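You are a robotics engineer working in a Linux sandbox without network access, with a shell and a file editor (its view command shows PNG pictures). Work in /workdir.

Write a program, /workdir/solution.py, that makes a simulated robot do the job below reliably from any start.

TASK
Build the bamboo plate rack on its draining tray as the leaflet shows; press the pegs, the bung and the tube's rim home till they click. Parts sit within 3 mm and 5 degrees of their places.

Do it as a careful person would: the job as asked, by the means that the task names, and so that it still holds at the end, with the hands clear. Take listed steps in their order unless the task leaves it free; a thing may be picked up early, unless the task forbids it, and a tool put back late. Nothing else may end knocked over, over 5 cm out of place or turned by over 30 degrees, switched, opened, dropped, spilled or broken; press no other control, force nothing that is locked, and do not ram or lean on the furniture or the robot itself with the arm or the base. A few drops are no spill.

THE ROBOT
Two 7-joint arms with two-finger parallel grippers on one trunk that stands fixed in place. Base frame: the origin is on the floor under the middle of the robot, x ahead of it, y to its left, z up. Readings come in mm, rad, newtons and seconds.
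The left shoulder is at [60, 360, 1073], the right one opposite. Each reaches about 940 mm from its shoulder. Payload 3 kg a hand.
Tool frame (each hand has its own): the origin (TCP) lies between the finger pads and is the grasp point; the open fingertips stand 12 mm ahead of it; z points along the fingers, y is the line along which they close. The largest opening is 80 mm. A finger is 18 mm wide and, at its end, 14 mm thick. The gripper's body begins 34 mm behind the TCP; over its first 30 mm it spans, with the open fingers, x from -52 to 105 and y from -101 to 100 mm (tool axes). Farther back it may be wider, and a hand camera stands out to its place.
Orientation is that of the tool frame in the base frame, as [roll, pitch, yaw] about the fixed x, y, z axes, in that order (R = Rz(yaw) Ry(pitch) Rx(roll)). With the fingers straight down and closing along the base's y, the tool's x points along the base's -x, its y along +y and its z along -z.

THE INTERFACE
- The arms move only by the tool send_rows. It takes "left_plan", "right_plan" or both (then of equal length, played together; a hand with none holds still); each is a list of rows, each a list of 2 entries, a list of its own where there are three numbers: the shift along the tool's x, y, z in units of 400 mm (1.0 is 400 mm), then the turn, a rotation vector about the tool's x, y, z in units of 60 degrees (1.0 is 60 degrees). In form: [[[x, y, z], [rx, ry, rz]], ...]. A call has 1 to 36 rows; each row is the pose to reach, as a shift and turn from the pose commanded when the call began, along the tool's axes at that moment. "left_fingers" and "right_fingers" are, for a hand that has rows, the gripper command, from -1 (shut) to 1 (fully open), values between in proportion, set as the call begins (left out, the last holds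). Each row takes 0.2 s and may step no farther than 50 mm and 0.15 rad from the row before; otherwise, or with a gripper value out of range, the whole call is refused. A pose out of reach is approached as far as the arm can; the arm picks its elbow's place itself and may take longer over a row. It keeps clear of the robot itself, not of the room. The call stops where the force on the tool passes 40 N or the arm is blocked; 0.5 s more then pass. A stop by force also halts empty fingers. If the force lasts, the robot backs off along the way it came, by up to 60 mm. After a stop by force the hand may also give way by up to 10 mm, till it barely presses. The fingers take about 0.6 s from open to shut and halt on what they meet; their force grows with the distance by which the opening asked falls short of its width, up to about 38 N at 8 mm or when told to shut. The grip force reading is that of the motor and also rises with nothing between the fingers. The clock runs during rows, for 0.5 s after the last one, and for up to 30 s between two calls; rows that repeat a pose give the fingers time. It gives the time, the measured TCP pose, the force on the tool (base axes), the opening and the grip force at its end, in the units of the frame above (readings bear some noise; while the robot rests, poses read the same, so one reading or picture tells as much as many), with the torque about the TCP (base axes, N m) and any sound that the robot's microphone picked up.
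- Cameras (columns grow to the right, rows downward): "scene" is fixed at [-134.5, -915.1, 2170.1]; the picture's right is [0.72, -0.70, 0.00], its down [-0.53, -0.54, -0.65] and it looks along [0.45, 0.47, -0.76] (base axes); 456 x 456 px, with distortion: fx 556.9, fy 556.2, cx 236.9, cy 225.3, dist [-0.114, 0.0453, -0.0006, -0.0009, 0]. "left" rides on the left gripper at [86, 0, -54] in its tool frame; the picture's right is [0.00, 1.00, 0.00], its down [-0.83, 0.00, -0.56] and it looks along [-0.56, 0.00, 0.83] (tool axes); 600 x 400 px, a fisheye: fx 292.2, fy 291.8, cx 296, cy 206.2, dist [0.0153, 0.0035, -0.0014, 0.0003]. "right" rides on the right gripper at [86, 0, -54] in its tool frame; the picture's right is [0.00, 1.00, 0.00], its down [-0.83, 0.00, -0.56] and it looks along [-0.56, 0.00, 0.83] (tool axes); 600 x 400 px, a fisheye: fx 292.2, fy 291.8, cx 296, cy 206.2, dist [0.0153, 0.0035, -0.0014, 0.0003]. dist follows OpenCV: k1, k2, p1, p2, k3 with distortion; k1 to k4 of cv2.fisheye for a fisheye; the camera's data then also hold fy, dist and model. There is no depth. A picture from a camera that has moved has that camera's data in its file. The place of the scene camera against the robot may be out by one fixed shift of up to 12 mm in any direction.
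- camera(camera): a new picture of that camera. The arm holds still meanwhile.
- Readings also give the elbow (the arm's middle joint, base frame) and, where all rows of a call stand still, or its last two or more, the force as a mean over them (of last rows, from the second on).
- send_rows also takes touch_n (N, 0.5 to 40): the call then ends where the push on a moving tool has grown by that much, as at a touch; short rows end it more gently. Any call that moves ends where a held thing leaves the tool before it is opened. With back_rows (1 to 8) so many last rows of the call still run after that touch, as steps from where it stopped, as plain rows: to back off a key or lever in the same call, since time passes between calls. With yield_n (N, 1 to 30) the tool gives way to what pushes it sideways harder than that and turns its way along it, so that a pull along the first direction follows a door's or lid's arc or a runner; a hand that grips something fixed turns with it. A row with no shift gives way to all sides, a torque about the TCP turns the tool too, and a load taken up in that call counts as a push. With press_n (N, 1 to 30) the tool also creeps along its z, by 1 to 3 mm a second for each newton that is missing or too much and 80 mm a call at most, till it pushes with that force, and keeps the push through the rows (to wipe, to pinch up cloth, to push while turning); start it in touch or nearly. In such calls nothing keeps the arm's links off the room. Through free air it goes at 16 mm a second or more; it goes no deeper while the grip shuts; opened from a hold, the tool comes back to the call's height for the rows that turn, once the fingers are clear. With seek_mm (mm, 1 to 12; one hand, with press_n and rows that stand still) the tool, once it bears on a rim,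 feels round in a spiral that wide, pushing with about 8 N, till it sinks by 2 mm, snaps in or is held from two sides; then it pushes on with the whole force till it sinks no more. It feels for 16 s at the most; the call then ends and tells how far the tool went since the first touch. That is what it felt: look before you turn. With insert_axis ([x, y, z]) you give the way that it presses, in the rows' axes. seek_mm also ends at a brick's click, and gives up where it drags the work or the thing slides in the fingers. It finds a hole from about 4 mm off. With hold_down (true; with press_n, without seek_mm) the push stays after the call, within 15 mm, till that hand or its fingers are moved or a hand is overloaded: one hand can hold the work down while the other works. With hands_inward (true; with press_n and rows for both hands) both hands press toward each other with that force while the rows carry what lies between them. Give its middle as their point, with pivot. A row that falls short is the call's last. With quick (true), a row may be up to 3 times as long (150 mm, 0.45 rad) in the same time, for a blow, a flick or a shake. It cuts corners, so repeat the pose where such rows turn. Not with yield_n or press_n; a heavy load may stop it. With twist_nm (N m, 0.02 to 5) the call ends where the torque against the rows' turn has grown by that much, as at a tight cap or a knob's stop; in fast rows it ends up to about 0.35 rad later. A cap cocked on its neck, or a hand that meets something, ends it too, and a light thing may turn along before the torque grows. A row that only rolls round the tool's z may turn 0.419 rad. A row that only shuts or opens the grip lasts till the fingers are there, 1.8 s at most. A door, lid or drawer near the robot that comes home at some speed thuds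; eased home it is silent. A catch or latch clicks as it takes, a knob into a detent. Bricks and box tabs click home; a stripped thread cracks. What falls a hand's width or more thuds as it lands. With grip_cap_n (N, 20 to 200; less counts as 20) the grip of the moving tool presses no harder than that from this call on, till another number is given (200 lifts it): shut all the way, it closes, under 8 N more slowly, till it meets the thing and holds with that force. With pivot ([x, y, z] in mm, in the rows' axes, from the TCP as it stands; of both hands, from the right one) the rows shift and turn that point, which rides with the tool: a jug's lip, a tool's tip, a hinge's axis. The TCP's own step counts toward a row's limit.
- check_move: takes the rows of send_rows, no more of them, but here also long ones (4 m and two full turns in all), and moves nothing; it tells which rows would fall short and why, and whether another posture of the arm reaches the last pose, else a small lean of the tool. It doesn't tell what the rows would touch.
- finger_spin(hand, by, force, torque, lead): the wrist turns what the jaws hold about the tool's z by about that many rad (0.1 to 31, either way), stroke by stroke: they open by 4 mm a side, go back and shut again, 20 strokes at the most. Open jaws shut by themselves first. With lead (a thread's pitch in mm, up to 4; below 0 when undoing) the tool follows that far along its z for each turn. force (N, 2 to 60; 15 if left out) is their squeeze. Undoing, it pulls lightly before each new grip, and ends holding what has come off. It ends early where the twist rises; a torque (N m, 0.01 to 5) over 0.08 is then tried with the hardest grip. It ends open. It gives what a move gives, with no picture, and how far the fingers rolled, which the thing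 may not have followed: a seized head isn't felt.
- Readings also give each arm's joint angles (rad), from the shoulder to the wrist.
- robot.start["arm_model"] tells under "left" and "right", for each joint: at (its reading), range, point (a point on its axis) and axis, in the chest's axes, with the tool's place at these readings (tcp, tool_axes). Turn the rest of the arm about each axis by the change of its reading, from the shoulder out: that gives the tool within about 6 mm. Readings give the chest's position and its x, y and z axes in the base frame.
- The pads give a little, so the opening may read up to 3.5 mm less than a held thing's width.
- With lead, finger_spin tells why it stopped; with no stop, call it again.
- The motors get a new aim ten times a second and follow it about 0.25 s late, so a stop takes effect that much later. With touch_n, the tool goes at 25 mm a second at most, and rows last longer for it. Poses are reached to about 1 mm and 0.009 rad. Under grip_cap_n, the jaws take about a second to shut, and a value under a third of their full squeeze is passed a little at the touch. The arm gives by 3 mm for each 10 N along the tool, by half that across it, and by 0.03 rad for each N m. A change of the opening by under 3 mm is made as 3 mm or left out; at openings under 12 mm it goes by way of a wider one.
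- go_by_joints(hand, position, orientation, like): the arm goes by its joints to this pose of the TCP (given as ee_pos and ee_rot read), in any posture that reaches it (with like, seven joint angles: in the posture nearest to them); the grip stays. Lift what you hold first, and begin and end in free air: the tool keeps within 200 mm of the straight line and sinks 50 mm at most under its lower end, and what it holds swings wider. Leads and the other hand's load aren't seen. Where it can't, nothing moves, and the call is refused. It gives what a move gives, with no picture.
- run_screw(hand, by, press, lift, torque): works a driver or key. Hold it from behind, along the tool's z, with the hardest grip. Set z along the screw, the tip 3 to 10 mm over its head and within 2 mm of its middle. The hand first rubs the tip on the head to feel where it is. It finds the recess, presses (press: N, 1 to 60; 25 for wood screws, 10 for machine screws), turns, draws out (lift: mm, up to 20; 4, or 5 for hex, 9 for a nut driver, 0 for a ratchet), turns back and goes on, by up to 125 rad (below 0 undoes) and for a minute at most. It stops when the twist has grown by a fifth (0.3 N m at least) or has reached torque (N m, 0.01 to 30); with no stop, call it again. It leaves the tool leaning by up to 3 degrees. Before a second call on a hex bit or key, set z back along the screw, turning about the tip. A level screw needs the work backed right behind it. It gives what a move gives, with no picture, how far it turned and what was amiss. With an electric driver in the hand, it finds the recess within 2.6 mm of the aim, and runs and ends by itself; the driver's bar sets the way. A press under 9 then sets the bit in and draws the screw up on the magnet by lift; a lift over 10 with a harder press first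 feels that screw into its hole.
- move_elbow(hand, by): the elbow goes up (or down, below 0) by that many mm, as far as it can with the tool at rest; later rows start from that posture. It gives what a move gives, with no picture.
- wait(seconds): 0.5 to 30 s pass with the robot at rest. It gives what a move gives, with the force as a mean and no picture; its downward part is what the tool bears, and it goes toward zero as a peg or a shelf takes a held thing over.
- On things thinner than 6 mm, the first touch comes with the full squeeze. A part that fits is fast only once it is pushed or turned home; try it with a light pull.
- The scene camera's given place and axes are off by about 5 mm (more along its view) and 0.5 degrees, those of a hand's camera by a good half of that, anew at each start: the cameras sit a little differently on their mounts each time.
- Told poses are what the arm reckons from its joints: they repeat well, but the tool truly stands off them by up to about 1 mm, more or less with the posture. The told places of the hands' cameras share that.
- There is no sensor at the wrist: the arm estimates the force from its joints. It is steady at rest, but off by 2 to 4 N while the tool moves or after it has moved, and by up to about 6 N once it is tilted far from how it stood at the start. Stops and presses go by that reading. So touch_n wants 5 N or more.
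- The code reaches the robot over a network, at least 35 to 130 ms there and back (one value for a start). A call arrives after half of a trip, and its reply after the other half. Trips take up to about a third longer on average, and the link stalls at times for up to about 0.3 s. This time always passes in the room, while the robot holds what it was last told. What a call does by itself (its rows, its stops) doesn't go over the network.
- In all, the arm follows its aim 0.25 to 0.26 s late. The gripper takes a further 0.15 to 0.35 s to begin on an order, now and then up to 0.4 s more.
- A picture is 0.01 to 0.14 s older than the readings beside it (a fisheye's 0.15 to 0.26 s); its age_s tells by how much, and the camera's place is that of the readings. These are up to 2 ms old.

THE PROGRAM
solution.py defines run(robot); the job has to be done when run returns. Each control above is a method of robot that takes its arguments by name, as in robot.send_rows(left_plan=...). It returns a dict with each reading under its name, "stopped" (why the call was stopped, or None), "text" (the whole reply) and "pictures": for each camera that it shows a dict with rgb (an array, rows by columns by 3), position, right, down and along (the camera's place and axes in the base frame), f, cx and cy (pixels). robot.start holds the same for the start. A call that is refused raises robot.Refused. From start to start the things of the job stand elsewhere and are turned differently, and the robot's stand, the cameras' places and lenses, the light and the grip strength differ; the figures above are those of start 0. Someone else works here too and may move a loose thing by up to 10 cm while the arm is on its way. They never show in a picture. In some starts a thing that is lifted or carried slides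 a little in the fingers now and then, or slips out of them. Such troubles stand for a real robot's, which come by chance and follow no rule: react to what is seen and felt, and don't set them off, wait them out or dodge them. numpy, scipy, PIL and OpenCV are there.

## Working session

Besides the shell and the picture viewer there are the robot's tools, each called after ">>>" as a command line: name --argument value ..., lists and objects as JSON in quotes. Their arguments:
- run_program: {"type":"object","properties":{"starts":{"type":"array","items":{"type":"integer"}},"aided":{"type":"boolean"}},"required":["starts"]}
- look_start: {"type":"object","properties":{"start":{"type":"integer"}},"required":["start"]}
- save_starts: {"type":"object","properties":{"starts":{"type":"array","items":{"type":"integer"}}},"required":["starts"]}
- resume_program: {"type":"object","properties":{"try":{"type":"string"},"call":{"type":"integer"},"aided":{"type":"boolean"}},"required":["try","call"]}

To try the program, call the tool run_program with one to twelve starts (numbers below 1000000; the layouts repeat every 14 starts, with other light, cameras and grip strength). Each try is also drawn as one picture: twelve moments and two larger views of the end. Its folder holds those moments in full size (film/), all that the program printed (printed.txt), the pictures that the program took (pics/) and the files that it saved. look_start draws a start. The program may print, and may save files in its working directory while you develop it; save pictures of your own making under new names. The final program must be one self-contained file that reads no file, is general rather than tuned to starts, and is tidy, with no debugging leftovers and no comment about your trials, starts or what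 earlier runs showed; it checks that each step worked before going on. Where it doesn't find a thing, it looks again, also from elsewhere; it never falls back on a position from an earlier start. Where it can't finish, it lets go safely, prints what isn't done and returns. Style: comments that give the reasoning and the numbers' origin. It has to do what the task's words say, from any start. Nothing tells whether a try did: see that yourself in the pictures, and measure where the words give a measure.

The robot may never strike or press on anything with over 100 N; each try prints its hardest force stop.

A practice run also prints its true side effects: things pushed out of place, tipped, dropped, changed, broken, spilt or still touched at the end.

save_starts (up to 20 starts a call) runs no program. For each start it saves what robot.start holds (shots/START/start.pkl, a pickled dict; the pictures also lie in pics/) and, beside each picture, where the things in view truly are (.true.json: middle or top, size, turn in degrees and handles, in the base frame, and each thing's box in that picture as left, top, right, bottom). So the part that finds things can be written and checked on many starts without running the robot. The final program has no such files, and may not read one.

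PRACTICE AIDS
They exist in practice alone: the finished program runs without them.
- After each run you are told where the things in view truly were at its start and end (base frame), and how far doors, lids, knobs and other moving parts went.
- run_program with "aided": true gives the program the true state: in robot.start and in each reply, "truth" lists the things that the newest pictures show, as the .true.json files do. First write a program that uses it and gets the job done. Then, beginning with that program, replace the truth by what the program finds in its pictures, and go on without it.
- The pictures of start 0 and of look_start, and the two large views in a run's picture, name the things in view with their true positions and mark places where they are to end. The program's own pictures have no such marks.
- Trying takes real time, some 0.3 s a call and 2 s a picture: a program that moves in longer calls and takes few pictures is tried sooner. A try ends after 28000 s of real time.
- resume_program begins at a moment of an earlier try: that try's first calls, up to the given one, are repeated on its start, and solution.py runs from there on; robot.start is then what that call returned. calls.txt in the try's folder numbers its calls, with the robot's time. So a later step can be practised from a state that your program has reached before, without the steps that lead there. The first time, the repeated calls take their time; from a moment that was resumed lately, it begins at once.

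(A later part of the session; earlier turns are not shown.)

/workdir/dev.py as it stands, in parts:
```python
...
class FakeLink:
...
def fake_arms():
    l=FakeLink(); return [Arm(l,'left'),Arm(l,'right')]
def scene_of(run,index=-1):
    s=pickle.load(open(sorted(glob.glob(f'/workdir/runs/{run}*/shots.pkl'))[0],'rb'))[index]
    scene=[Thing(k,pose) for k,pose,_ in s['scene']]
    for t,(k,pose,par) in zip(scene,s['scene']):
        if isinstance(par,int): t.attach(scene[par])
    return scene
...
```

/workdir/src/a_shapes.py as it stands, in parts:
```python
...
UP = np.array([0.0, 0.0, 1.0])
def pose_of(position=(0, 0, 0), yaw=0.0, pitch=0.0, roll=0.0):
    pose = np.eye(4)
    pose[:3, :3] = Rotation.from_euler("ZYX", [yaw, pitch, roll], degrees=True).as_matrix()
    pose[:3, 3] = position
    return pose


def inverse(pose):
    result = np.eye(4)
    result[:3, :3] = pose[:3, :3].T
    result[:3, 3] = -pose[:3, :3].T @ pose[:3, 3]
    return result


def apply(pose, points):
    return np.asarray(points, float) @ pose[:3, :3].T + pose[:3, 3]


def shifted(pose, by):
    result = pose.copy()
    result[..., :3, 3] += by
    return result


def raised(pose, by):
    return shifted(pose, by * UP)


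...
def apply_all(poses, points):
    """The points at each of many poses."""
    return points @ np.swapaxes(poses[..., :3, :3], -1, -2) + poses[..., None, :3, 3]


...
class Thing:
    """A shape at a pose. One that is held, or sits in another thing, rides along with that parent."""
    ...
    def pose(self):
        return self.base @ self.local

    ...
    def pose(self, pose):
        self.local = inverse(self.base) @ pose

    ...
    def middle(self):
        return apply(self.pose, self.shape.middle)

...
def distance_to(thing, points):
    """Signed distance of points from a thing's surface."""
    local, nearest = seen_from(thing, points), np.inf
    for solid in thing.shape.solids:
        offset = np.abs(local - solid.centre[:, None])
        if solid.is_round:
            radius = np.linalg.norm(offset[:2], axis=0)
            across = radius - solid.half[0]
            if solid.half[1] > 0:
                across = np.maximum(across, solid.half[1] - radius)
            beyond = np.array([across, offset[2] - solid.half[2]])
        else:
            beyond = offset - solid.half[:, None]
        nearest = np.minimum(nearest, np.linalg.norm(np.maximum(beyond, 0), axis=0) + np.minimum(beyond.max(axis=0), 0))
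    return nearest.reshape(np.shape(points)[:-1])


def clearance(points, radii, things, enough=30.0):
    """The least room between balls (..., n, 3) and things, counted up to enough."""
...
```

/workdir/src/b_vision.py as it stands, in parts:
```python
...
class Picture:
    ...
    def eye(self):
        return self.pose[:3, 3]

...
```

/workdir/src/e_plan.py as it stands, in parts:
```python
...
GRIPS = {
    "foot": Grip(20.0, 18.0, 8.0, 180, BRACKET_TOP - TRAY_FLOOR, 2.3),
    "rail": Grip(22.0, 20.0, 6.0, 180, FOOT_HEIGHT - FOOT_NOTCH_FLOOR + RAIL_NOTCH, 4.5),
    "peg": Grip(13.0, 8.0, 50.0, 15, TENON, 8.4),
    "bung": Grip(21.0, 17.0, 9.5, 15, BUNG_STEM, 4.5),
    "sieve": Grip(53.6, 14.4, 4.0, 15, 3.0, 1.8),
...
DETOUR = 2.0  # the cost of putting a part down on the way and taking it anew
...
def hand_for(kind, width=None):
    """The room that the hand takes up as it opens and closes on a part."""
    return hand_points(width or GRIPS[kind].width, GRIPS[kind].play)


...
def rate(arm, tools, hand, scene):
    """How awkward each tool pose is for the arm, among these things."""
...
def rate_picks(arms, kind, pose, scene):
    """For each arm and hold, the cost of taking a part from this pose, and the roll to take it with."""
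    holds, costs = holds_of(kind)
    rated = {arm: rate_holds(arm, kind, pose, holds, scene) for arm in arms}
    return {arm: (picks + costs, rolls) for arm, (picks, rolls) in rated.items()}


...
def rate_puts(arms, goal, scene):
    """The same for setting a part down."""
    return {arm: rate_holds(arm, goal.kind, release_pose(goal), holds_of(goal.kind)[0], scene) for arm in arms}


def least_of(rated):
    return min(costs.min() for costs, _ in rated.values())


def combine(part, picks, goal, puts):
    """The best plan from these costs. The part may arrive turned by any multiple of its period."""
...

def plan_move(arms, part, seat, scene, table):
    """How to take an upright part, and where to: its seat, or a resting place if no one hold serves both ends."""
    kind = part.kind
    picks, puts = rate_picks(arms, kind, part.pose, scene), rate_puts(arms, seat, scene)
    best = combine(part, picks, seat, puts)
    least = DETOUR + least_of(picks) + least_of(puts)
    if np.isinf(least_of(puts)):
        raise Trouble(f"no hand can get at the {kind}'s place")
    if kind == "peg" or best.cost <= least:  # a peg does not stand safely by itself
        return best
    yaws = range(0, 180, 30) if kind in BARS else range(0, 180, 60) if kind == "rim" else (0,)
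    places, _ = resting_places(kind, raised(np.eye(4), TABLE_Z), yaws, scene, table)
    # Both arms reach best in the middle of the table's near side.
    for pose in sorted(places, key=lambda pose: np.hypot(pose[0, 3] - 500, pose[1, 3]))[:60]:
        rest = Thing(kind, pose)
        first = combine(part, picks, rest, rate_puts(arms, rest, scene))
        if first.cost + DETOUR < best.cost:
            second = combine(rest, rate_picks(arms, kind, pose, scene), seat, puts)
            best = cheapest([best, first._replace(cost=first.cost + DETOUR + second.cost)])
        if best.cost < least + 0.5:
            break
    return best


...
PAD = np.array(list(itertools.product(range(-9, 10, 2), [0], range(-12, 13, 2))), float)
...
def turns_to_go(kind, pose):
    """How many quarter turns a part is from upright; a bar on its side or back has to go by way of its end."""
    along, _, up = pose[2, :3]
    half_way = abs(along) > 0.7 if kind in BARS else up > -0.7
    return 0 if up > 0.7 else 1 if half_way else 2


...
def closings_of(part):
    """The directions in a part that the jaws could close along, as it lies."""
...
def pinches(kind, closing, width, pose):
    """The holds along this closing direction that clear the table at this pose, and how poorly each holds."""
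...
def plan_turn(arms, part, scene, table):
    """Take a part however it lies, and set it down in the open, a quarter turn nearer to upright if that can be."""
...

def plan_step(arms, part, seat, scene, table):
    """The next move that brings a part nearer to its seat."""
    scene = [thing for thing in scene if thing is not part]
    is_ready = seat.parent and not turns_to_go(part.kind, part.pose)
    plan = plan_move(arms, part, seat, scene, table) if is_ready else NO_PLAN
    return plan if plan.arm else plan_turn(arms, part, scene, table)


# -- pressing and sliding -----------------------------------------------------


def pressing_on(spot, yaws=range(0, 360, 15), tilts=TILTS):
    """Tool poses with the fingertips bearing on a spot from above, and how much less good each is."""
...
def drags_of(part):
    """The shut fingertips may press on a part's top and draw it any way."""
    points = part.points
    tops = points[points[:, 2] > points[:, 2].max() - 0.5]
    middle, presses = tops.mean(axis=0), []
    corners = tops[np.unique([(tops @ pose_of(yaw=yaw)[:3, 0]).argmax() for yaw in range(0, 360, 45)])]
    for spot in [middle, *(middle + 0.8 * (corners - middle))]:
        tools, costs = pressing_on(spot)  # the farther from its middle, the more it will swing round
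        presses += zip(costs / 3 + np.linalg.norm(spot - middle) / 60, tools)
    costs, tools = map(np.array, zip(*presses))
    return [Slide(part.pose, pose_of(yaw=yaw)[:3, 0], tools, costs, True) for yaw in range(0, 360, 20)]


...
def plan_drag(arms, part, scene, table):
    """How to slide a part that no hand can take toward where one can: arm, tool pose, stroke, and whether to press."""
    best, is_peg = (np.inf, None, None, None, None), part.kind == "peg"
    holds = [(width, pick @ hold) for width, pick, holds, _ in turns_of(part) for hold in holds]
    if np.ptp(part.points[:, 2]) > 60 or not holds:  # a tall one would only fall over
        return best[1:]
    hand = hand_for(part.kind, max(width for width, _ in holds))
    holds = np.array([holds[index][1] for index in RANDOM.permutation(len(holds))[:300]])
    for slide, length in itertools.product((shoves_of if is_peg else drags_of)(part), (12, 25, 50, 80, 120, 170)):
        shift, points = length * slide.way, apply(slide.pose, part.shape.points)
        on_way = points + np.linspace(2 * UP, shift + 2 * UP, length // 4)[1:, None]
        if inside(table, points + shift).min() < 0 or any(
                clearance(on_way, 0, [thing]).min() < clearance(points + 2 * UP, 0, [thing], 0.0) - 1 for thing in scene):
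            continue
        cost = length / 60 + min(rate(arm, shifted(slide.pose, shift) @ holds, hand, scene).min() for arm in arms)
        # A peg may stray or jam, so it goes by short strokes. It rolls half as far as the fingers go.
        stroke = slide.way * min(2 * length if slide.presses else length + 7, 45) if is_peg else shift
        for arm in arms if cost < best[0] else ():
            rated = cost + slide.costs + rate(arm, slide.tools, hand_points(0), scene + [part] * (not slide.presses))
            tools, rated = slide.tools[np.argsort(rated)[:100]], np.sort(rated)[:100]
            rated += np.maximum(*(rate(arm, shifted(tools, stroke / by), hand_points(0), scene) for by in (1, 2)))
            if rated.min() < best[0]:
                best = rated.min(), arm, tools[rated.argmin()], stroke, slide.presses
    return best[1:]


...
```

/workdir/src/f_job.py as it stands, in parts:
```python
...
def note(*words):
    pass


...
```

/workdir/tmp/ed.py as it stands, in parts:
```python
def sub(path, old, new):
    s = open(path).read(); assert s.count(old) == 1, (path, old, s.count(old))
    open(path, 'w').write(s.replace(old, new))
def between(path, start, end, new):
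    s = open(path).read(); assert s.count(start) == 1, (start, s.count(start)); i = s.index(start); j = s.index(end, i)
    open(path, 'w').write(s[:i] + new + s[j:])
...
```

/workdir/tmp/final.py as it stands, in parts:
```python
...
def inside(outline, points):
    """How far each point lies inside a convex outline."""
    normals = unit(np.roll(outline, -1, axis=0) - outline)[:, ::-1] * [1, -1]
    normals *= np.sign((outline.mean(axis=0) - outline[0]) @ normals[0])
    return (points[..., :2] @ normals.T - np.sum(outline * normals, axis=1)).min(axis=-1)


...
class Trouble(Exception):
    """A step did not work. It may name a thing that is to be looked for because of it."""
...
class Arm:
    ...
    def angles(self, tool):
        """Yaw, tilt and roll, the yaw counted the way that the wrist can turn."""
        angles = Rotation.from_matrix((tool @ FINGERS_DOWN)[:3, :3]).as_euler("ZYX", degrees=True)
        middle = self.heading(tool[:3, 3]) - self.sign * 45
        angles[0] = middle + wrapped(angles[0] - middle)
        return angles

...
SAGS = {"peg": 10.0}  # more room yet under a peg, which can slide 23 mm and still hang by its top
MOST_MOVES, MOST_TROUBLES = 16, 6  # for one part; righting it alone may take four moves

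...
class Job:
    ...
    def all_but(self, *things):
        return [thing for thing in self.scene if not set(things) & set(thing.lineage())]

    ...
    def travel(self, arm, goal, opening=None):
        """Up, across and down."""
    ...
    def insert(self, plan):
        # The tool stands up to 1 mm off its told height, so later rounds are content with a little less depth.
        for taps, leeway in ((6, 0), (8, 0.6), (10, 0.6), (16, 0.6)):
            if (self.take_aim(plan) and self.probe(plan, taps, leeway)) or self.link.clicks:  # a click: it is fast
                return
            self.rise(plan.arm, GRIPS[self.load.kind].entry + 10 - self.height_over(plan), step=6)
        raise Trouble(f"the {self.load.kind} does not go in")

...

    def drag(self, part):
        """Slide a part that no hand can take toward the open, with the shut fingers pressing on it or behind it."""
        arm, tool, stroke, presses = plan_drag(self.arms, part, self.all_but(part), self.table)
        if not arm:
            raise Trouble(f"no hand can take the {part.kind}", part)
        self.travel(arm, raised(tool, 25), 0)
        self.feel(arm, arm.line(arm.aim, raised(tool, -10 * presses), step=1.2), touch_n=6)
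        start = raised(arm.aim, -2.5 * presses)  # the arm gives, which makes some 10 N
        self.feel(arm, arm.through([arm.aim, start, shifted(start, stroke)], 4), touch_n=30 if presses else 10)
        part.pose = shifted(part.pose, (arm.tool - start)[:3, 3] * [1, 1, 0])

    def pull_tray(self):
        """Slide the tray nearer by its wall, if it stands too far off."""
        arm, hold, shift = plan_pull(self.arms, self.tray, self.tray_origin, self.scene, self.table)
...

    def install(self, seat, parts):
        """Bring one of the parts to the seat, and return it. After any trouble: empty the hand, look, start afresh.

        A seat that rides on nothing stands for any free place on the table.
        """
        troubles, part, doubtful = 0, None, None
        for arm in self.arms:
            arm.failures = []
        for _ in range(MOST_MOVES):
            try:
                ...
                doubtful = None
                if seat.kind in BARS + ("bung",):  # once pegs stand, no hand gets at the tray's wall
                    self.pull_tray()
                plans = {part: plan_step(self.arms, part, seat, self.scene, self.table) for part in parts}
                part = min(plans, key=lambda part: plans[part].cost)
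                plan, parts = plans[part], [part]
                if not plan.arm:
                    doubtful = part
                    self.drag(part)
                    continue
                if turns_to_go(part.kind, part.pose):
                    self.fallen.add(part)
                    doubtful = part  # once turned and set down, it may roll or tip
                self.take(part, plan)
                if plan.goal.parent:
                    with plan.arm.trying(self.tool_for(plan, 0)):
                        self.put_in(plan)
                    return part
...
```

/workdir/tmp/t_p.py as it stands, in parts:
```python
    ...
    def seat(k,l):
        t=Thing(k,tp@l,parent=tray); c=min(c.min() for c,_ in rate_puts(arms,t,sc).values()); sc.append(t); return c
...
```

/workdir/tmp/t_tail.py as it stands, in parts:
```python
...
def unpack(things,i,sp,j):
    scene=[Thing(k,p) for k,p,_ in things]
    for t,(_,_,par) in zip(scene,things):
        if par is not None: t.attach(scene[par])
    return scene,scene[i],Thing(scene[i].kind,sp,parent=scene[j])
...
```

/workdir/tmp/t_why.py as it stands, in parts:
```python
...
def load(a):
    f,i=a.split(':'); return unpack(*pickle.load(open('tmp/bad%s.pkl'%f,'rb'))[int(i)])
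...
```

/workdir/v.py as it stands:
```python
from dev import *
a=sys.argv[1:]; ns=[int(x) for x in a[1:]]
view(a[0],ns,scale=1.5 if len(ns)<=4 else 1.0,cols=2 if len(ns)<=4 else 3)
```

```bash
cd /workdir; cat tmp/t_mc.py; cat tmp/droppeg.py; cat tmp/resume.py; cat tmp/x_d.py; cat tmp/ed.py; cat tmp/t_why.py
```

```text
"""which dropped pegs can be taken"""
from dev import *
import pickle,time
VERBOSE[0]=False
table=table_of('027_start0')
CASES=pickle.load(open('tmp/mc_1.pkl','rb'))+pickle.load(open('tmp/mc_2.pkl','rb'))
def load(i):
    start,things,P,goal=CASES[i]; scene=[Thing(k,p) for k,p,_ in things]
    for t,(_,_,par) in zip(scene,things):
        if par is not None: t.attach(scene[par])
    return scene,Thing('peg',P)
def takeable(arms,part,scene):
    return min(np.min(rate(arm,part.pose@pick@holds,hand_for('peg',w),scene)+np.min([c for _,_,c in e],axis=0)) for w,pick,holds,e in turns_of(part) for arm in arms)
def judge(i):
    scene,part=load(i); arms=fake_arms(); t=time.time(); local=inverse(scene[0].pose)@part.pose
    c=takeable(arms,part,scene); how='take %.1f'%c
    if not np.isfinite(c):
        arm,tool,stroke,presses=plan_drag(arms,part,scene,table); how=('roll' if presses else 'push')+' %d'%np.linalg.norm(stroke) if arm else 'NONE'
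    return '%d L%d %s at %s axis %s %.0fs'%(i,CASES[i][0],how,np.round(apply(local,part.shape.middle)),np.round(local[:3,2],1),time.time()-t)
if __name__=='__main__':
    for i in eval(sys.argv[1]): print(judge(i),flush=True)

# development: let pegs fall on their way, to try the recovery
import time as _time
_seed = int(_time.time() * 1000) % 100000; _rng = np.random.default_rng(_seed); note("seed", _seed)
_take, _go, _armed, _dropped = Job.take, Job.go, [False], set()
def _take2(self, part, plan):
    _take(self, part, plan); _armed[0] = part.kind == "peg" and part not in _dropped and _rng.random() < 0.45; _dropped.add(part)
def _go2(self, arm, way, **options):
    if self.load and _armed[0]:
        _armed[0] = False; k = int(_rng.integers(3, max(4, 0.7 * len(way))))
        self.feel(arm, way[:k]); note("DROP", self.load.kind, k, len(way), self.load.middle)
        arm.follow(way[k:k + 2], min(arm.gap + 10, 80), settle=1); arm.follow([arm.aim], 0, settle=4)
        self.feel(arm, [arm.aim])
    return _go(self, arm, way, **options)
_fill = Job.fill
def _fill2(self, rail):
    try: _fill(self, rail)
    except Trouble as e: note("TROUBLE", "GAVE UP", e); print("gave up:", e); self.empty_hand()
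Job.take, Job.go, Job.fill = _take2, _go2, _fill2
Job.set_up_tube = lambda self: None


def restore(robot, folder, number):
    """development only: the job's state as it was at a logged picture"""
    start = pickle.load(open("/workdir/shots/0/start.pkl", "rb"))
    robot.start.setdefault("arm_model", start["arm_model"])
    job = Job(robot)
    shots = [s for s in pickle.load(open(f"/workdir/runs/{folder}/shots.pkl", "rb")) if s["number"] <= number]
    arms = {arm.side: arm for arm in job.arms}
    last = shots[-1]
    job.scene = [Thing(k, pose) for k, pose, _ in last["scene"]]
    for t, (k, pose, par) in zip(job.scene, last["scene"]):
        if par is not None: t.attach(arms[par] if isinstance(par, str) else job.scene[par])
    job.tray = job.scene[0]; job.tray_origin = job.tray.middle
    if "mounts" in last:
        for arm in job.arms: arm.mount.local = last["mounts"][arm.side]
        job.columns = {job.scene[i]: c for i, c in last["columns"].items()}; job.table = last["table"]; job.working = arms.get(last["working"])
    else:
        arm = min(job.arms, key=lambda a: np.linalg.norm(a.tool - last["tool"])); arm.mount.local = last["mount"]; job.working = arm
        job.table = np.float32([[520, -600], [1000, -600], [1000, 600], [520, 600]])[:, None]
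    _count[0] = number
    return job

def _run(robot):
    job=restore(robot,"053_start120",363)
    part=min([t for t in job.scene if t.kind=='peg'],key=lambda t:np.linalg.norm(t.middle-(779,363,746)))
    arm=job.arms[0]
    def axis_yaw():
        axis=part.pose[:3,2]; return wrapped(np.degrees(np.arctan2(axis[1],axis[0])),180)
    for gap,turn,tilt,ang,length in ((8,0,0,180,50),(8,0,0,90,50),(5,0,0,0,50),(5,0,0,90,40),(8,0,27,180,50),(8,0,27,0,50),(8,0,27,90,40),(0,90,0,180,50),(0,90,27,0,50),(0,0,27,180,50),(0,90,-27,90,40),(0,90,-27,270,40)):
        yaw=axis_yaw(); before=part.middle; tool=tool_pose(before+(0,0,6.5),yaw+turn,tilt)@pose_of((9*np.sign(tilt),0,-12)); shift=apply(pose_of(yaw=yaw+ang),(length,0,0))
        try:
            job.travel(arm, raised(tool, 25), gap)
            job.feel(arm, arm.line(arm.aim, raised(tool, -10), step=1.2), touch_n=6)
            pressed = raised(arm.aim, -2.5); z=(arm.tool-tool)[2,3]
            job.feel(arm, arm.through([arm.aim, pressed, shifted(pressed, shift)], 4), touch_n=30)
            f=arm.reading("ft_force"); g=arm.gap; job.rise(arm,45)
        except Trouble as e: print(e); job.park(arm); continue
        job.find_again(part)
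        print(gap,turn,tilt,"shift",np.round(shift[:2]),"moved",np.round((part.middle-before)[:2]),"turned %.0f z %.1f gap %.1f"%(wrapped(axis_yaw()-yaw,180),z,g),np.round(f))
def sub(path, old, new):
    s = open(path).read(); assert s.count(old) == 1, (path, old, s.count(old))
    open(path, 'w').write(s.replace(old, new))
def between(path, start, end, new):
    s = open(path).read(); assert s.count(start) == 1, (start, s.count(start)); i = s.index(start); j = s.index(end, i)
    open(path, 'w').write(s[:i] + new + s[j:])
A, B, C, T, D, P, J = ['/workdir/src/%s.py' % n for n in ('a_shapes', 'b_vision', 'c_search', 'c_trace', 'd_arm', 'e_plan', 'f_job')]
import sys; sys.path.insert(0,'/workdir/tmp')
from t_tail import *
arms=fake_arms()
def load(a):
    f,i=a.split(':'); return unpack(*pickle.load(open('tmp/bad%s.pkl'%f,'rb'))[int(i)])
def why(a):
    scene,part,seat=load(a); others=[t for t in scene if t is not part]
    near=[t for t in others if t.parent is None and distance_to(t,part.middle)<170]
    def take(sc): return min([np.min(rate(arm,part.pose@pick@holds,hand_for(part.kind,w),sc)+np.min([c for _,_,c in e],axis=0)) for w,pick,holds,e in turns_of(part) for arm in arms]+[np.inf])
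    s=drags_of(part)[0]
    def press(sc): return min(rate(arm,s.tools,hand_points(0),sc).min() for arm in arms)
    print(a,part.kind,part.middle.round(),'reach %.0f'%max(arm.posture(s.tools)[0].max() for arm in arms),'take %.1f press %.1f alone %.1f %.1f'%(take(others),press(others),take([]),press([])),
          [(t.kind,int(clearance(part.points,0,[t],200.0)),'%.1f'%take([o for o in others if t not in o.lineage()]),'%.1f'%press([o for o in others if t not in o.lineage()])) for t in near],flush=True)
if __name__=='__main__':
    for a in sys.argv[1:]: why(a)
```

```bash
cd /workdir; mkdir -p old/src15; cp src/*.py old/src15/; cat > tmp/e1.py <<'EOF'
exec(open('tmp/ed.py').read())
sub(P, '''def plan_move(arms, part, seat, scene, table):
    """How to take an upright part, and where to: its seat, or a resting place if no one hold serves both ends."""
    kind = part.kind
    picks, puts = rate_picks(arms, kind, part.pose, scene), rate_puts(arms, seat, scene)
    best = combine(part, picks, seat, puts)
    least = DETOUR + least_of(picks) + least_of(puts)
    if np.isinf(least_of(puts)):
        raise Trouble(f"no hand can get at the {kind}'s place")
''', '''def plan_move(arms, part, seat, puts, scene, table):
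    """How to take an upright part, and where to: its seat, or a resting place if no one hold serves both ends."""
    kind, picks = part.kind, rate_picks(arms, part.kind, part.pose, scene)
    best = combine(part, picks, seat, puts)
    least = DETOUR + least_of(picks) + least_of(puts)
''')
between(P, 'def plan_step(', '# -- pressing and sliding', '''def plan_step(arms, part, seat, scene, table):
    """The next move that brings a part nearer to its seat."""
    scene = [thing for thing in scene if thing is not part]
    if seat.parent and not turns_to_go(part.kind, part.pose):
        puts = rate_puts(arms, seat, scene)
        plan = plan_move(arms, part, seat, puts, scene, table)
        if plan.arm or np.isinf(least_of(puts)):  # if no hand gets at the seat, no other hold would help
            return plan
    return plan_turn(arms, part, scene, table)


''')
sub(P, "middle + 0.8 * (corners - middle)", "middle + 0.9 * (corners - middle)")
sub(P, '''        if inside(table, points + shift).min() < 0 or any(
                clearance(on_way, 0, [thing]).min() < clearance(points + 2 * UP, 0, [thing], 0.0) - 1 for thing in scene):
            continue
''', '''        # It may seem to touch a thing already, but must not go any deeper into it.
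        deeper = (clearance(on_way, 0, [thing]).min() < clearance(points + 2 * UP, 0, [thing], 0.0) - 1
                  for thing in scene)
        if inside(table, points + shift).min() < 0 or any(deeper):
            continue
''')
sub(A, '''        nearest = np.minimum(nearest, np.linalg.norm(np.maximum(beyond, 0), axis=0) + np.minimum(beyond.max(axis=0), 0))
''', '''        outside, within = np.linalg.norm(np.maximum(beyond, 0), axis=0), np.minimum(beyond.max(axis=0), 0)
        nearest = np.minimum(nearest, outside + within)
''')
between(J, '    def drag(self, part):', '        self.travel(arm, raised(tool, 25), 0)', '''    def drag(self, part):
        """Slide a part toward the open, the shut fingers pressing on it or behind it; tells whether there was a way."""
        arm, tool, stroke, presses = plan_drag(self.arms, part, self.all_but(part), self.table)
        note("drag", part.kind, arm and (arm.side, arm.angles(tool), tool[:3, 3], stroke, presses))
        if not arm:
            return False
''')
sub(J, '''        part.pose = shifted(part.pose, (arm.tool - start)[:3, 3] * [1, 1, 0])

''', '''        part.pose = shifted(part.pose, (arm.tool - start)[:3, 3] * [1, 1, 0])
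        return True

''')
sub(J, '''    def install(self, seat, parts):
''', '''    def make_room(self, part, seat):
        """No hand gets at a part or its seat: set aside a loose part that is in the way, or slide the part itself."""
        points = np.vstack([part.points, seat.points])
        rooms = {other: clearance(points, 0, [other], HAND_SPAN) for other in self.all_but(part)
                 if other.kind in GRIPS and other.parent is None}
        near = [other for other in sorted(rooms, key=rooms.get) if rooms[other] < HAND_SPAN
                and plan_turn(self.arms, other, self.all_but(other), self.table).arm]
        to_blame = [other for other in near if plan_step(self.arms, part, seat, self.all_but(other), self.table).arm]
        note("ROOM", part.kind, [other.kind for other in near], [other.kind for other in to_blame])
        is_stuck = not plan_turn(self.arms, part, self.all_but(part), self.table).arm
        if is_stuck and not to_blame and self.drag(part):
            return
        if not near:
            raise Trouble(f"no hand can get at the {part.kind}" + "'s place" * (not is_stuck), part)
        other = (to_blame + near)[0]
        self.install(Thing(other.kind, np.eye(4)), [other])

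    def install(self, seat, parts):
''')
sub(J, "                    self.drag(part)\n", "                    self.make_room(part, seat)\n")
sub(J, "MOST_MOVES, MOST_TROUBLES", "HAND_SPAN = 120.0  # as far as the hand's body stands out from the fingers, with some room\nMOST_MOVES, MOST_TROUBLES")
EOF
python3 tmp/e1.py; cat tmp/t_tail.py; cat tmp/t_dry.py | head -80; grep -n "plan_move" src/*.py tmp/*.py | head
```

```text
"""moved and fallen parts: does the planner get them to their seats?   seed N mode kinds layouts..."""
import sys; sys.path.insert(0,'/workdir/tmp')
from t_dry import *
def moved(rng,job,part,seat):
    others=[t for t in job.all_but(part) if t.kind!='leaflet']; leaf=[t for t in job.scene if t.kind=='leaflet']
    for _ in range(100):
        t=Thing(part.kind,shifted(part.pose,pose_of(yaw=rng.uniform(0,360))[:3,0]*rng.uniform(50,100)))
        if not overlaps(t,others,-2) and inside(job.table,t.points).min()>0 and clearance(t.points,0,leaf)>-10: return t.pose
def fallen(rng,job,part,seat):
    others=job.all_but(part)
    for _ in range(200):
        at=part.middle+rng.random()*(seat.middle-part.middle)+rng.normal(size=3)*(45 if part.kind in('tube','peg','bung') else 20)
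        k=part.kind
        turn=(pose_of(roll=rng.choice([0,90,180],p=[.65,.3,.05])) if k in BARS else pose_of(pitch=90) if k=='peg' else
              pose_of(pitch=rng.choice([0,90],p=[.3,.7])) if k=='tube' else pose_of(pitch=rng.choice([0,90,180],p=[.3,.4,.3])) if k=='bung' else
              pose_of(pitch=rng.choice([0,180],p=[.8,.2])) if k=='rim' else np.eye(4))
        pose=pose_of(at,rng.uniform(0,360))@turn@pose_of(-part.shape.middle)
        for floor in (0,TRAY_FLOOR,HOLDER_HEIGHT):
            t=Thing(k,rested(k,pose,TABLE_Z+floor+0.01))
            pts=np.vstack([t.points,t.middle+0.5*(t.points-t.middle),t.middle])
            if clearance(pts,0,others)>-0.1 and inside(job.table,t.middle)>10 and (not floor or any(inside(footprint(o),t.middle)>3 for o in others if o.kind==('tray' if floor<5 else 'holder'))): return t.pose
def recover(arms,part,seat,scene,table):
    steps=[]
    for _ in range(8):
        plan=plan_step(arms,part,seat,scene,table)
        if plan.arm and plan.goal.parent: return True,steps
        if plan.arm: part.pose=plan.goal.pose; steps.append(round(float(plan.cost),1)); continue
        arm,tool,stroke,presses=plan_drag(arms,part,[t for t in scene if t is not part],table)
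        if not arm: return False,steps+['NONE']
        if part.kind=='peg': return True,steps+['shove']
        part.pose=shifted(part.pose,stroke); steps.append('drag%d'%np.linalg.norm(stroke))
    return False,steps
def pack(scene,part,seat): return [(t.kind,t.pose,scene.index(t.parent) if t.parent else None) for t in scene],scene.index(part),seat.pose,scene.index(seat.parent)
def unpack(things,i,sp,j):
    scene=[Thing(k,p) for k,p,_ in things]
    for t,(_,_,par) in zip(scene,things):
        if par is not None: t.attach(scene[par])
    return scene,scene[i],Thing(scene[i].kind,sp,parent=scene[j])
class Tail(Dry):
    def install(s,seat,parts):
        if seat.kind in KINDS and (seat.kind!='peg' or rng.random()<0.25):
            if seat.kind in BARS+('bung',): s.pull_tray()
            plans={p:plan_step(s.arms,p,seat,s.scene,s.table) for p in parts}; part=min(plans,key=lambda p:plans[p].cost)
            before,par=part.pose,part.parent; part.attach(None)
            for _ in range(N):
                part.pose=before; pose=MODE(rng,s,part,seat)
                if pose is None: continue
                part.pose=pose; t=time.time(); ok,steps=recover(s.arms,part,seat,s.scene,s.table); tally[part.kind,'no' if not ok else 'drag' if any(isinstance(x,str) for x in steps) else 'ok']+=1
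                if not ok:
                    part.pose=pose; print('NO',len(bad),'L',start,part.kind,part.middle.round(),'tray',apply(inverse(s.tray.pose),part.middle).round(),'up',pose[2,:3].round(1),steps,'%.0fs'%(time.time()-t),flush=True)
                    bad.append(pack(s.scene,part,seat))
            part.pose=before; part.attach(par)
        return super().install(seat,parts)
if __name__=='__main__':
    rng=np.random.default_rng(int(sys.argv[1])); N=int(sys.argv[2]); MODE=globals()[sys.argv[3]]; KINDS=sys.argv[4].split(','); bad=[]; tally=Counter()
    for start in map(int,sys.argv[5:]):
        job=Tail(FakeLink().robot); job.scene,job.columns=scene_from(start); job.tray=job.scene[0]; job.tray_origin=job.tray.middle; job.table=table; job.out=[]
        job.build(); pickle.dump(bad,open('tmp/bad%s.pkl'%sys.argv[1],'wb'))
    print(sorted(tally.items()))
"""plan every layout without the robot"""
from dev import *
import dev, time
VERBOSE[0]=False
RUNS={0:'027_start0',1:'014_start1',2:'026_start2',3:'022_start3',4:'023_start4',5:'027_start5',6:'027_start6',7:'027_start7',8:'035_start36',9:'026_start9',10:'027_start10',11:'027_start11',12:'035_start40',13:'029_start13'}
table=table_of('027_start0')
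def scene_from(start):
    sc=scene_of(RUNS[start],0); pegs=[t for t in sc if t.kind=='peg']
    return sc,{p:i//2 for i,p in enumerate(pegs)}
class Dry(Job):
    def take(s,part,plan):
        a=plan.arm; s.load=part
        s.out.append('%s%s%s %.1f t%d%s%s'%(part.kind[:2],a.side[0].upper(),'' if plan.goal.parent else '>rest',plan.cost,a.angles(part.pose@plan.pick@plan.hold)[1],
            ' o%d'%plan.hold[0,3] if part.kind in BARS else '', ' r%d/%d'%(lean_of(plan.pick),lean_of(plan.put)) if lean_of(plan.pick)+lean_of(plan.put)>1 else ''))
    def set_down(s,plan):
        s.load.attach(plan.goal.parent); s.load.pose=plan.goal.pose; s.load=None
    def put_in(s,plan):
        part=s.load; s.set_down(plan); s.clicked.add(part)
        if part.kind in PRESSED+('sieve',):
            arm,tool=plan_push(s.arms,part,(0,),46*(part.kind=='rim'),s.all_but(part))
            if part.kind!='peg' or not arm: s.out[-1]+=' push:'+('%s%d'%(arm.side[0],arm.angles(tool)[1]) if arm else 'NONE')
        for sign in (-1,1) if part.kind in BARS else ():
            arm,tool=plan_push(s.arms,part,sign*np.array({"foot": (62, 15), "rail": (90, 54, 18)}[part.kind]),0,s.all_but(part))
            s.out[-1]+=' '+('%s%d@%d'%(arm.side[0],arm.angles(tool)[1],round(apply(inverse(part.pose),apply(tool,(9*(lean_of(tool)<179),0,12)*np.array([-1,1,1])))[0])) if arm else 'NONE')
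    def pull_tray(s):
        t=time.time(); arm,hold,shift=plan_pull(s.arms,s.tray,s.tray_origin,s.scene,s.table)
        if arm:
            now=reach_cost(s.arms,s.tray.pose); s.tray.pose=shifted(s.tray.pose,shift)
            s.out.append('PULL %.1f->%.1f %s %s %.0fs'%(now,reach_cost(s.arms,s.tray.pose),arm.side,shift,time.time()-t))
    def sort_out(s,*a): raise SystemError
if __name__=='__main__':
  for start in map(int,sys.argv[1:]):
    try: made=scene_from(start)
    except Exception as e: print(start,'no scene',repr(e)); continue
    job=Dry(FakeLink().robot); job.scene,job.columns=made; job.tray=job.scene[0]; job.tray_origin=job.tray.middle; job.table=table; job.out=[]; t=time.time()
    try: job.build()
    except (Trouble,SystemError) as e: job.out.append('FAILED %r'%e)
    print(start,'%.0fs'%(time.time()-t),' | '.join(job.out),flush=True)
src/e_plan.py:167:def plan_move(arms, part, seat, puts, scene, table):
src/e_plan.py:334:        plan = plan_move(arms, part, seat, puts, scene, table)
tmp/e1.py:2:sub(P, '''def plan_move(arms, part, seat, scene, table):
tmp/e1.py:10:''', '''def plan_move(arms, part, seat, puts, scene, table):
tmp/e1.py:21:        plan = plan_move(arms, part, seat, puts, scene, table)
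tmp/exp2.py:15:            plan, goal = plan_move(job.arms, part, seat, job.scene, job.table)
tmp/final.py:1404:def plan_move(arms, part, seat, scene, table):
tmp/final.py:1573:    plan = plan_move(arms, part, seat, scene, table) if is_ready else NO_PLAN
```

```bash
cd /workdir; cat > tmp/t_room.py <<'EOF'
import sys; sys.path.insert(0,'/workdir/tmp')
from t_tail import *
class Room(Dry):
    def sort_out(s,*a): return False
    def pull_tray(s): pass
    def drag(s,part):
        arm,tool,stroke,presses=plan_drag(s.arms,part,s.all_but(part),s.table)
        if not arm: s.out.append('nodrag'); return False
        if part.kind=='peg': s.out.append('shove'); raise SystemError
        part.pose=shifted(part.pose,stroke); s.out.append('drag%d'%np.linalg.norm(stroke)); return True
def play(scene,part,seat):
    job=Room(FakeLink().robot); job.scene=scene; job.tray=scene[0]; job.tray_origin=job.tray.middle; job.table=table; job.out=[]; t=time.time()
    try: job.install(seat,[part]); ok=True
    except (Trouble,SystemError) as e: job.out.append('FAILED %r'%e); ok=False
    return ok,' | '.join(job.out)+' %.0fs'%(time.time()-t)
if __name__=='__main__':
    for a in sys.argv[1:]:
        f,i=a.split(':'); scene,part,seat=unpack(*pickle.load(open('tmp/bad%s.pkl'%f,'rb'))[int(i)])
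        print(a,part.kind,part.middle.round(),*play(scene,part,seat),flush=True)
EOF
ls tmp/bad*.pkl; python3 -c "
import pickle,glob
for f in sorted(glob.glob('tmp/bad*.pkl')): print(f,len(pickle.load(open(f,'rb'))))"; (timeout 550 ./py tmp/t_room.py 11:0 11:1 11:2 > tmp/r1.txt 2>&1 &) ; timeout 550 ./py tmp/t_room.py 11:3 11:4 11:5 ; cat tmp/r1.txt
```

```text
tmp/bad1.pkl
tmp/bad11.pkl
tmp/bad12.pkl
tmp/bad13.pkl
tmp/bad2.pkl
tmp/bad1.pkl 0
tmp/bad11.pkl 11
tmp/bad12.pkl 12
tmp/bad13.pkl 1
tmp/bad2.pkl 6
11:3 sieve [ 979. -425.  744.] False nodrag | tuR>rest 4.2 t-10 | nodrag | nodrag | nodrag | nodrag | nodrag | nodrag | nodrag | FAILED Trouble('no hand can get at the sieve') 106s
11:4 bung [ 710. -347.  750.] True tuR>rest 4.4 t0 | buR>rest 5.3 t-25 | buR 0.0 t0 push:r0 54s
11:5 bung [ 705. -347.  750.] True tuR>rest 4.4 t0 | buR>rest 4.9 t-25 | buR 0.0 t0 push:r0 43s
11:0 sieve [ 918. -502.  744.] True tuR>rest 4.3 t-10 | siR 1.2 t44 push:r0 23s
11:1 sieve [ 941. -519.  744.] True nodrag | tuR>rest 4.3 t-10 | drag50 | siR 0.5 t44 push:r0 53s
11:2 sieve [ 943. -517.  744.] True nodrag | tuR>rest 4.3 t-10 | drag49 | siR 0.5 t44 push:r0 61s
```

```bash
cd /workdir; sed -i 's/^    job=Room(FakeLink/    import dev; job=Room(FakeLink/' tmp/t_room.py; cat >> tmp/t_room.py <<'EOF'
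EOF
sed -i 's/^class Room(Dry):/Dry.install.__globals__["MOST_TROUBLES"]=0\nclass Room(Dry):/' tmp/t_room.py
(timeout 560 ./py tmp/t_room.py 11:6 11:7 11:8 11:9 11:10 13:0 2:0 2:1 2:2 2:3 2:4 2:5 > tmp/r1.txt 2>&1 &) ; timeout 560 ./py tmp/t_room.py 12:0 12:1 12:2 12:3 12:4 12:5 12:6 12:7 12:8 12:9 12:10 12:11; cat tmp/r1.txt
```

```text
12:0 tube [1001. -368.  792.] False nodrag | FAILED Trouble('no hand can get at the tube') 15s
12:1 tube [1015. -439.  792.] False nodrag | FAILED Trouble('no hand can get at the tube') 13s
12:2 tube [ 991. -370.  792.] False nodrag | FAILED Trouble('no hand can get at the tube') 13s
12:3 tube [ 991. -320.  792.] False nodrag | FAILED Trouble('no hand can get at the tube') 14s
12:4 rim [ 978. -331.  746.] True drag50 | riR 1.0 t44 push:r0 15s
12:5 rim [ 991. -198.  746.] False nodrag | FAILED Trouble('no hand can get at the rim') 13s
12:6 rim [ 984. -314.  746.] False nodrag | FAILED Trouble('no hand can get at the rim') 14s
12:7 rim [ 978. -235.  746.] False nodrag | FAILED Trouble('no hand can get at the rim') 14s
12:8 rim [ 997. -207.  746.] False nodrag | FAILED Trouble('no hand can get at the rim') 18s
12:9 sieve [ 986. -452.  744.] False nodrag | tuR>rest 5.0 t-50 | nodrag | FAILED Trouble('no hand can get at the sieve') 34s
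12:10 tube [1035. -320.  792.] False nodrag | FAILED Trouble('no hand can get at the tube') 8s
12:11 tube [1025. -291.  792.] False nodrag | FAILED Trouble('no hand can get at the tube') 8s
11:6 rail [983. 139. 751.] False nodrag | FAILED Trouble('no hand can get at the rail') 8s
11:7 rim [ 997. -233.  746.] False nodrag | FAILED Trouble('no hand can get at the rim') 16s
11:8 rim [ 970. -194.  746.] False nodrag | FAILED Trouble('no hand can get at the rim') 15s
11:9 rim [1032. -312.  746.] False nodrag | FAILED Trouble('no hand can get at the rim') 15s
11:10 rim [ 981. -211.  746.] False nodrag | FAILED Trouble('no hand can get at the rim') 17s
13:0 bung [ 674. -277.  765.] False nodrag | FAILED Trouble('no hand can get at the bung') 87s
Traceback (most recent call last):
  File "/workdir/tmp/t_room.py", line 19, in <module>
    f,i=a.split(':'); scene,part,seat=unpack(*pickle.load(open('tmp/bad%s.pkl'%f,'rb'))[int(i)])
                                      ~~~~~~^^^^^^^^^^^^^^^^^^^^^^^^^^^^^^^^^^^^^^^^^^^^^^^^^^^^
TypeError: unpack() takes 4 positional arguments but 5 were given
```

```bash
cd /workdir; ./lg 057_start127 200 | grep -nE "SLIP|found|drag|TROUBLE" | head -20; ./py v.py 057_start127 198 215 230
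```

```text
62:TROUBLE the foot is not where it was
73:found foot ((foot True)) [598.25 -51.93 752. ] [-0. -0. 1.] pic90
171:SLIPPED peg [745.8 -187.38 779.26]
172:TROUBLE the peg slipped out of the fingers
183:found peg ((peg True)) [755.94 -207.78 749.92] [1. 0. -0.] pic198
184:drag peg (right [-34.6 -0. 0. ] [734.95 -193.3 764.42] [15.64 -10.79 0. ] False)
195:found peg ((peg True)) [759.92 -211.24 749.92] [1. 0. -0.] pic215
196:drag peg (right [60.42 20. -0. ] [735.59 -202.44 766.78] [16.52 -9.38 0. ] False)
207:found peg ((peg True)) [774. -217.49 749.92] [1. 0. -0.] pic230
208:drag peg None
209:TROUBLE no hand can take the peg
220:found peg ((peg True)) [774.09 -217.17 749.92] [1. 0. -0.] pic239
221:drag peg None
222:TROUBLE no hand can take the peg
233:found peg ((peg True)) [774.02 -217.45 749.92] [1. 0. -0.] pic248
234:drag peg None
235:TROUBLE no hand can take the peg
246:found peg ((peg True)) [774.06 -217.23 749.92] [1. 0. -0.] pic257
247:drag peg None
248:TROUBLE no hand can take the peg
```

View /workdir/tmp/a.png

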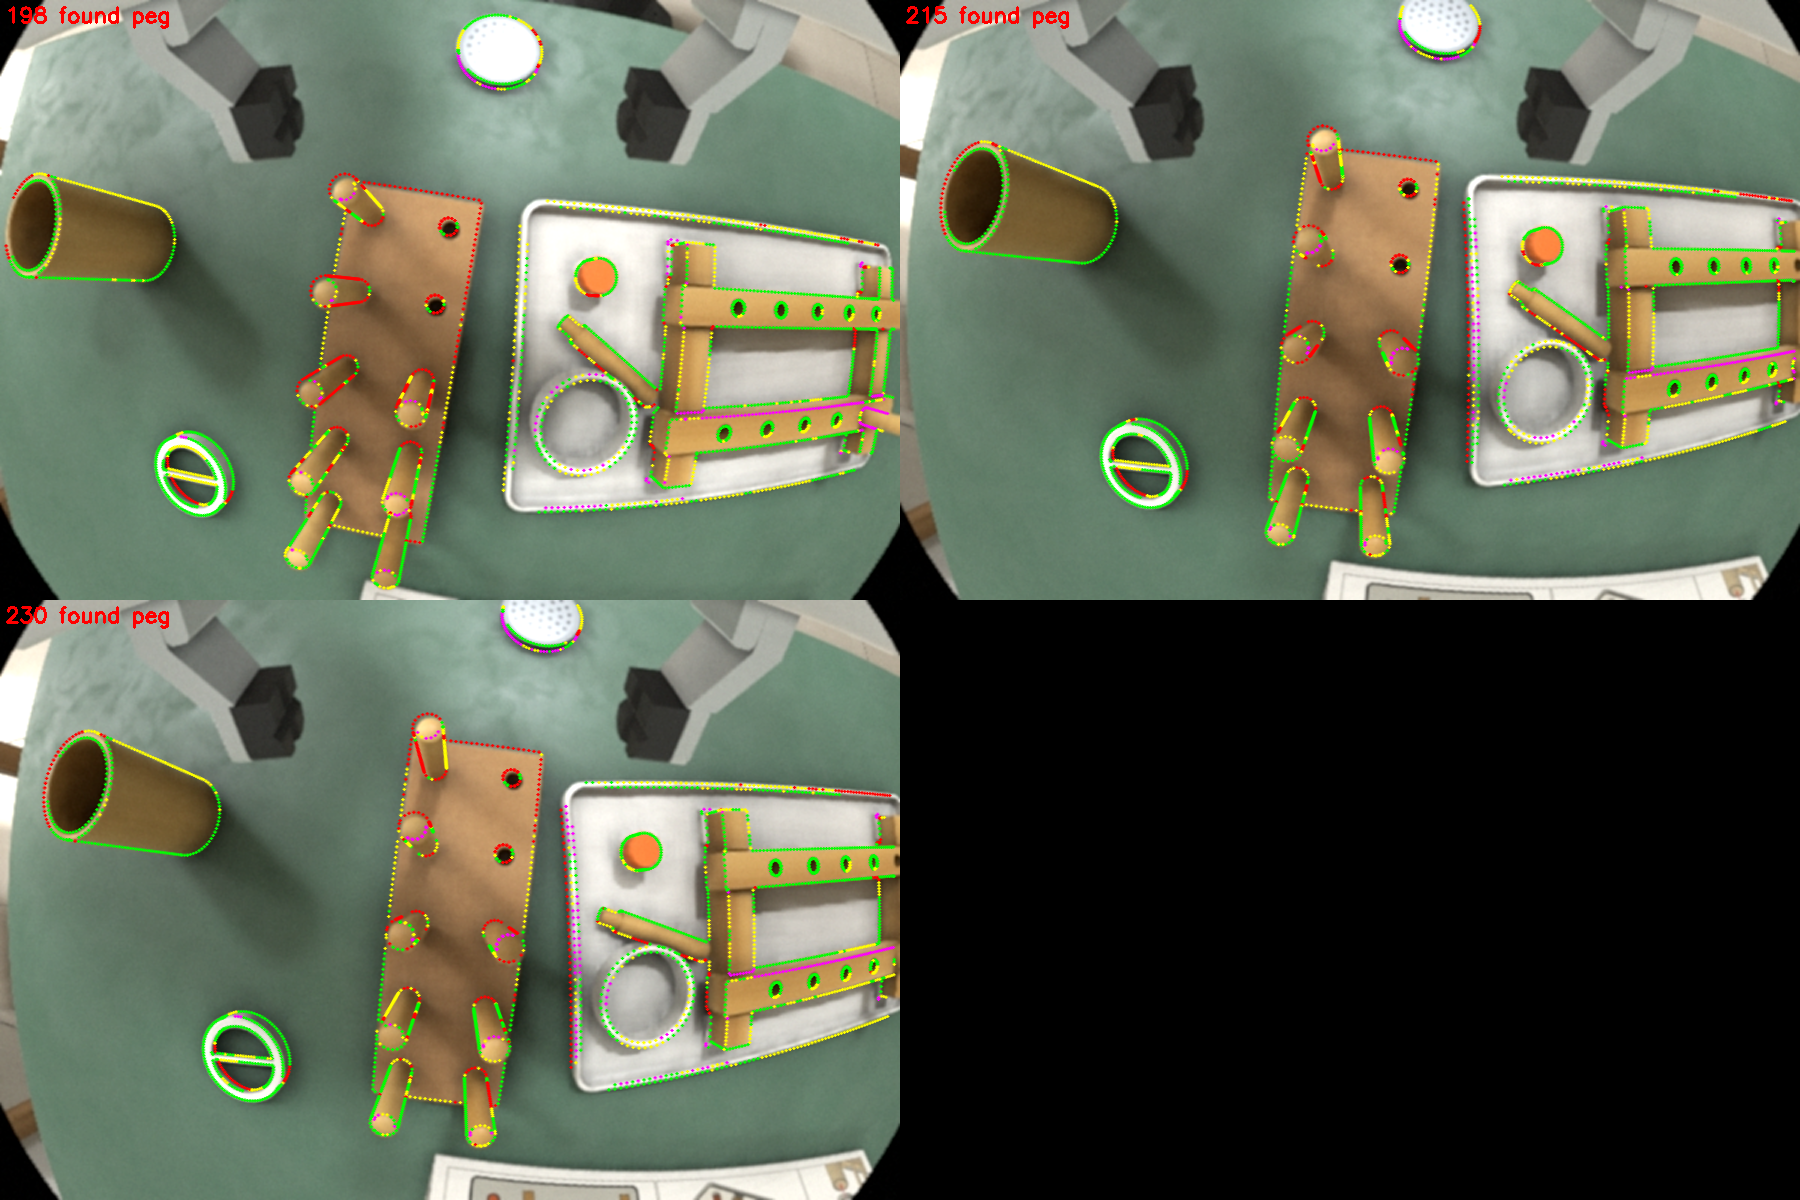

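```bash
cd /workdir; cat > tmp/t_peg.py <<'EOF'
import sys; sys.path.insert(0,'/workdir/tmp')
from t_mc import *
def variants(arms,part,scene):
    out={}
    for closing in closings_of(part):
        for width in (13.,9.):
            holds,costs=pinches('peg',closing,width,part.pose)
            if width<10:
                ok=np.all([distance_to(Thing('peg',np.eye(4)),apply_all(holds,PAD+(0,s*5.5,0))).min(axis=1)>0.5 for s in (-1,1)],axis=0)
                holds,costs=holds[ok],costs[ok]
            if not len(holds): continue
            for off in (0,-5,5):
                c=min((rate(arm,part.pose@pose_of(off*closing)@holds,hand_for('peg',width),scene)+costs).min() for arm in arms)
                k=(int(width),abs(off)); out[k]=min(out.get(k,np.inf),c)
    return out
if __name__=='__main__':
  for i in eval(sys.argv[1]):
    if isinstance(i,tuple):
        sc=scene_of('057_start127',i[0]); part=[t for t in sc if t.kind=='peg' and t.parent is None][0]; scene=[t for t in sc if t is not part]
    else: scene,part=load(i)
    local=inverse(scene[0].pose)@part.pose; t=time.time()
    print(i,np.round(apply(local,part.shape.middle)),np.round(local[:3,2],1),' '.join('%s:%.1f'%kv for kv in variants(fake_arms(),part,scene).items()),'%.0fs'%(time.time()-t),flush=True)
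EOF
grep -n "def scene_of" -A14 dev.py; (timeout 560 ./py tmp/t_peg.py "[(198,),(215,),(230,),2,3,4,5,7,16,17,22,34,35,36]" > tmp/r1.txt 2>&1 &); timeout 560 ./py tmp/t_peg.py "[38,44,45,49,51,59,63,65,73,76,77,81,82,83,84]"; sleep 5; cat tmp/r1.txt
```

```text
76:def scene_of(run,index=-1):
77-    s=pickle.load(open(sorted(glob.glob(f'/workdir/runs/{run}*/shots.pkl'))[0],'rb'))[index]
78-    scene=[Thing(k,pose) for k,pose,_ in s['scene']]
79-    for t,(k,pose,par) in zip(scene,s['scene']):
80-        if isinstance(par,int): t.attach(scene[par])
81-    return scene
82-def note(*w):
83-    if VERBOSE[0]:
84-        def f(x):
85-            if isinstance(x,(tuple,list)): return '('+' '.join(f(y) for y in x)+')'
86-            return '%.2f'%x if isinstance(x,(float,np.floating)) else str(x)
87-        print(*[f(x) for x in w])
88-VERBOSE=[True]
89-def table_of(run):
90-    s=pickle.load(open(sorted(glob.glob(f'/workdir/runs/{run}*/shots.pkl'))[0],'rb'))[-1]
38 [183.  13.   6.] [-0.2 -1.  -0. ] (13, 0):inf (13, 5):inf (9, 0):inf (9, 5):inf 5s
44 [243.  52.  22.] [-0.1  1.  -0. ] (13, 0):inf (13, 5):inf (9, 0):inf (9, 5):inf 9s
45 [176.  -1.   7.] [-0.1  1.   0. ] (13, 0):inf (13, 5):inf (9, 0):inf (9, 5):inf 6s
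49 [291.  38.   7.] [ 0.1  1.  -0. ] (13, 0):inf (13, 5):inf (9, 0):inf (9, 5):inf 5s
51 [  69. -113.    6.] [ 1.  -0.1  0. ] (13, 0):inf (13, 5):2.4 (9, 0):inf (9, 5):inf 5s
59 [274. 193.  15.] [ 0.8  0.6 -0.2] (13, 0):inf (13, 5):inf (9, 0):inf (9, 5):inf 6s
63 [  1. -64.  11.] [ 1. -0.  0.] (13, 0):inf (13, 5):inf (9, 0):inf (9, 5):inf 7s
65 [111.  -6.  10.] [-1.   0.3  0. ] (13, 0):inf (13, 5):7.5 (9, 0):6.2 (9, 5):3.6 6s
73 [188. -37.   6.] [-0.4 -0.9  0. ] (13, 0):inf (13, 5):inf (9, 0):inf (9, 5):inf 5s
76 [ 56. -85.  10.] [ 1. -0.  0.] (13, 0):inf (13, 5):1.9 (9, 0):inf (9, 5):inf 6s
77 [179. -86.   6.] [-0.7 -0.8 -0. ] (13, 0):inf (13, 5):3.0 (9, 0):inf (9, 5):inf 6s
81 [  4. 284.   6.] [ 0.9  0.3 -0. ] (13, 0):inf (13, 5):inf (9, 0):inf (9, 5):inf 4s
82 [-82. 226.   6.] [-0.1  1.   0. ] (13, 0):inf (13, 5):inf (9, 0):inf (9, 5):inf 5s
83 [-55. 166.   6.] [ 0.2  1.  -0. ] (13, 0):inf (13, 5):2.4 (9, 0):inf (9, 5):inf 6s
84 [-66. 300.  21.] [-0.9  0.3  0. ] (13, 0):inf (13, 5):inf (9, 0):inf (9, 5):inf 12s
Traceback (most recent call last):
  File "/workdir/tmp/t_peg.py", line 19, in <module>
    sc=scene_of('057_start127',i[0]); part=[t for t in sc if t.kind=='peg' and t.parent is None][0]; scene=[t for t in sc if t is not part]
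  File "/workdir/dev.py", line 77, in scene_of
    s=pickle.load(open(sorted(glob.glob(f'/workdir/runs/{run}*/shots.pkl'))[0],'rb'))[index]
      ~~~~~~~~~~~~~~~~~~~~~~~~~~~~~~~~~~~~~~~~~~~~~~~~~~~~~~~~~~~~~~~~~~~~~~~~~~~~~~~^^^^^^^
IndexError: list index out of range
```

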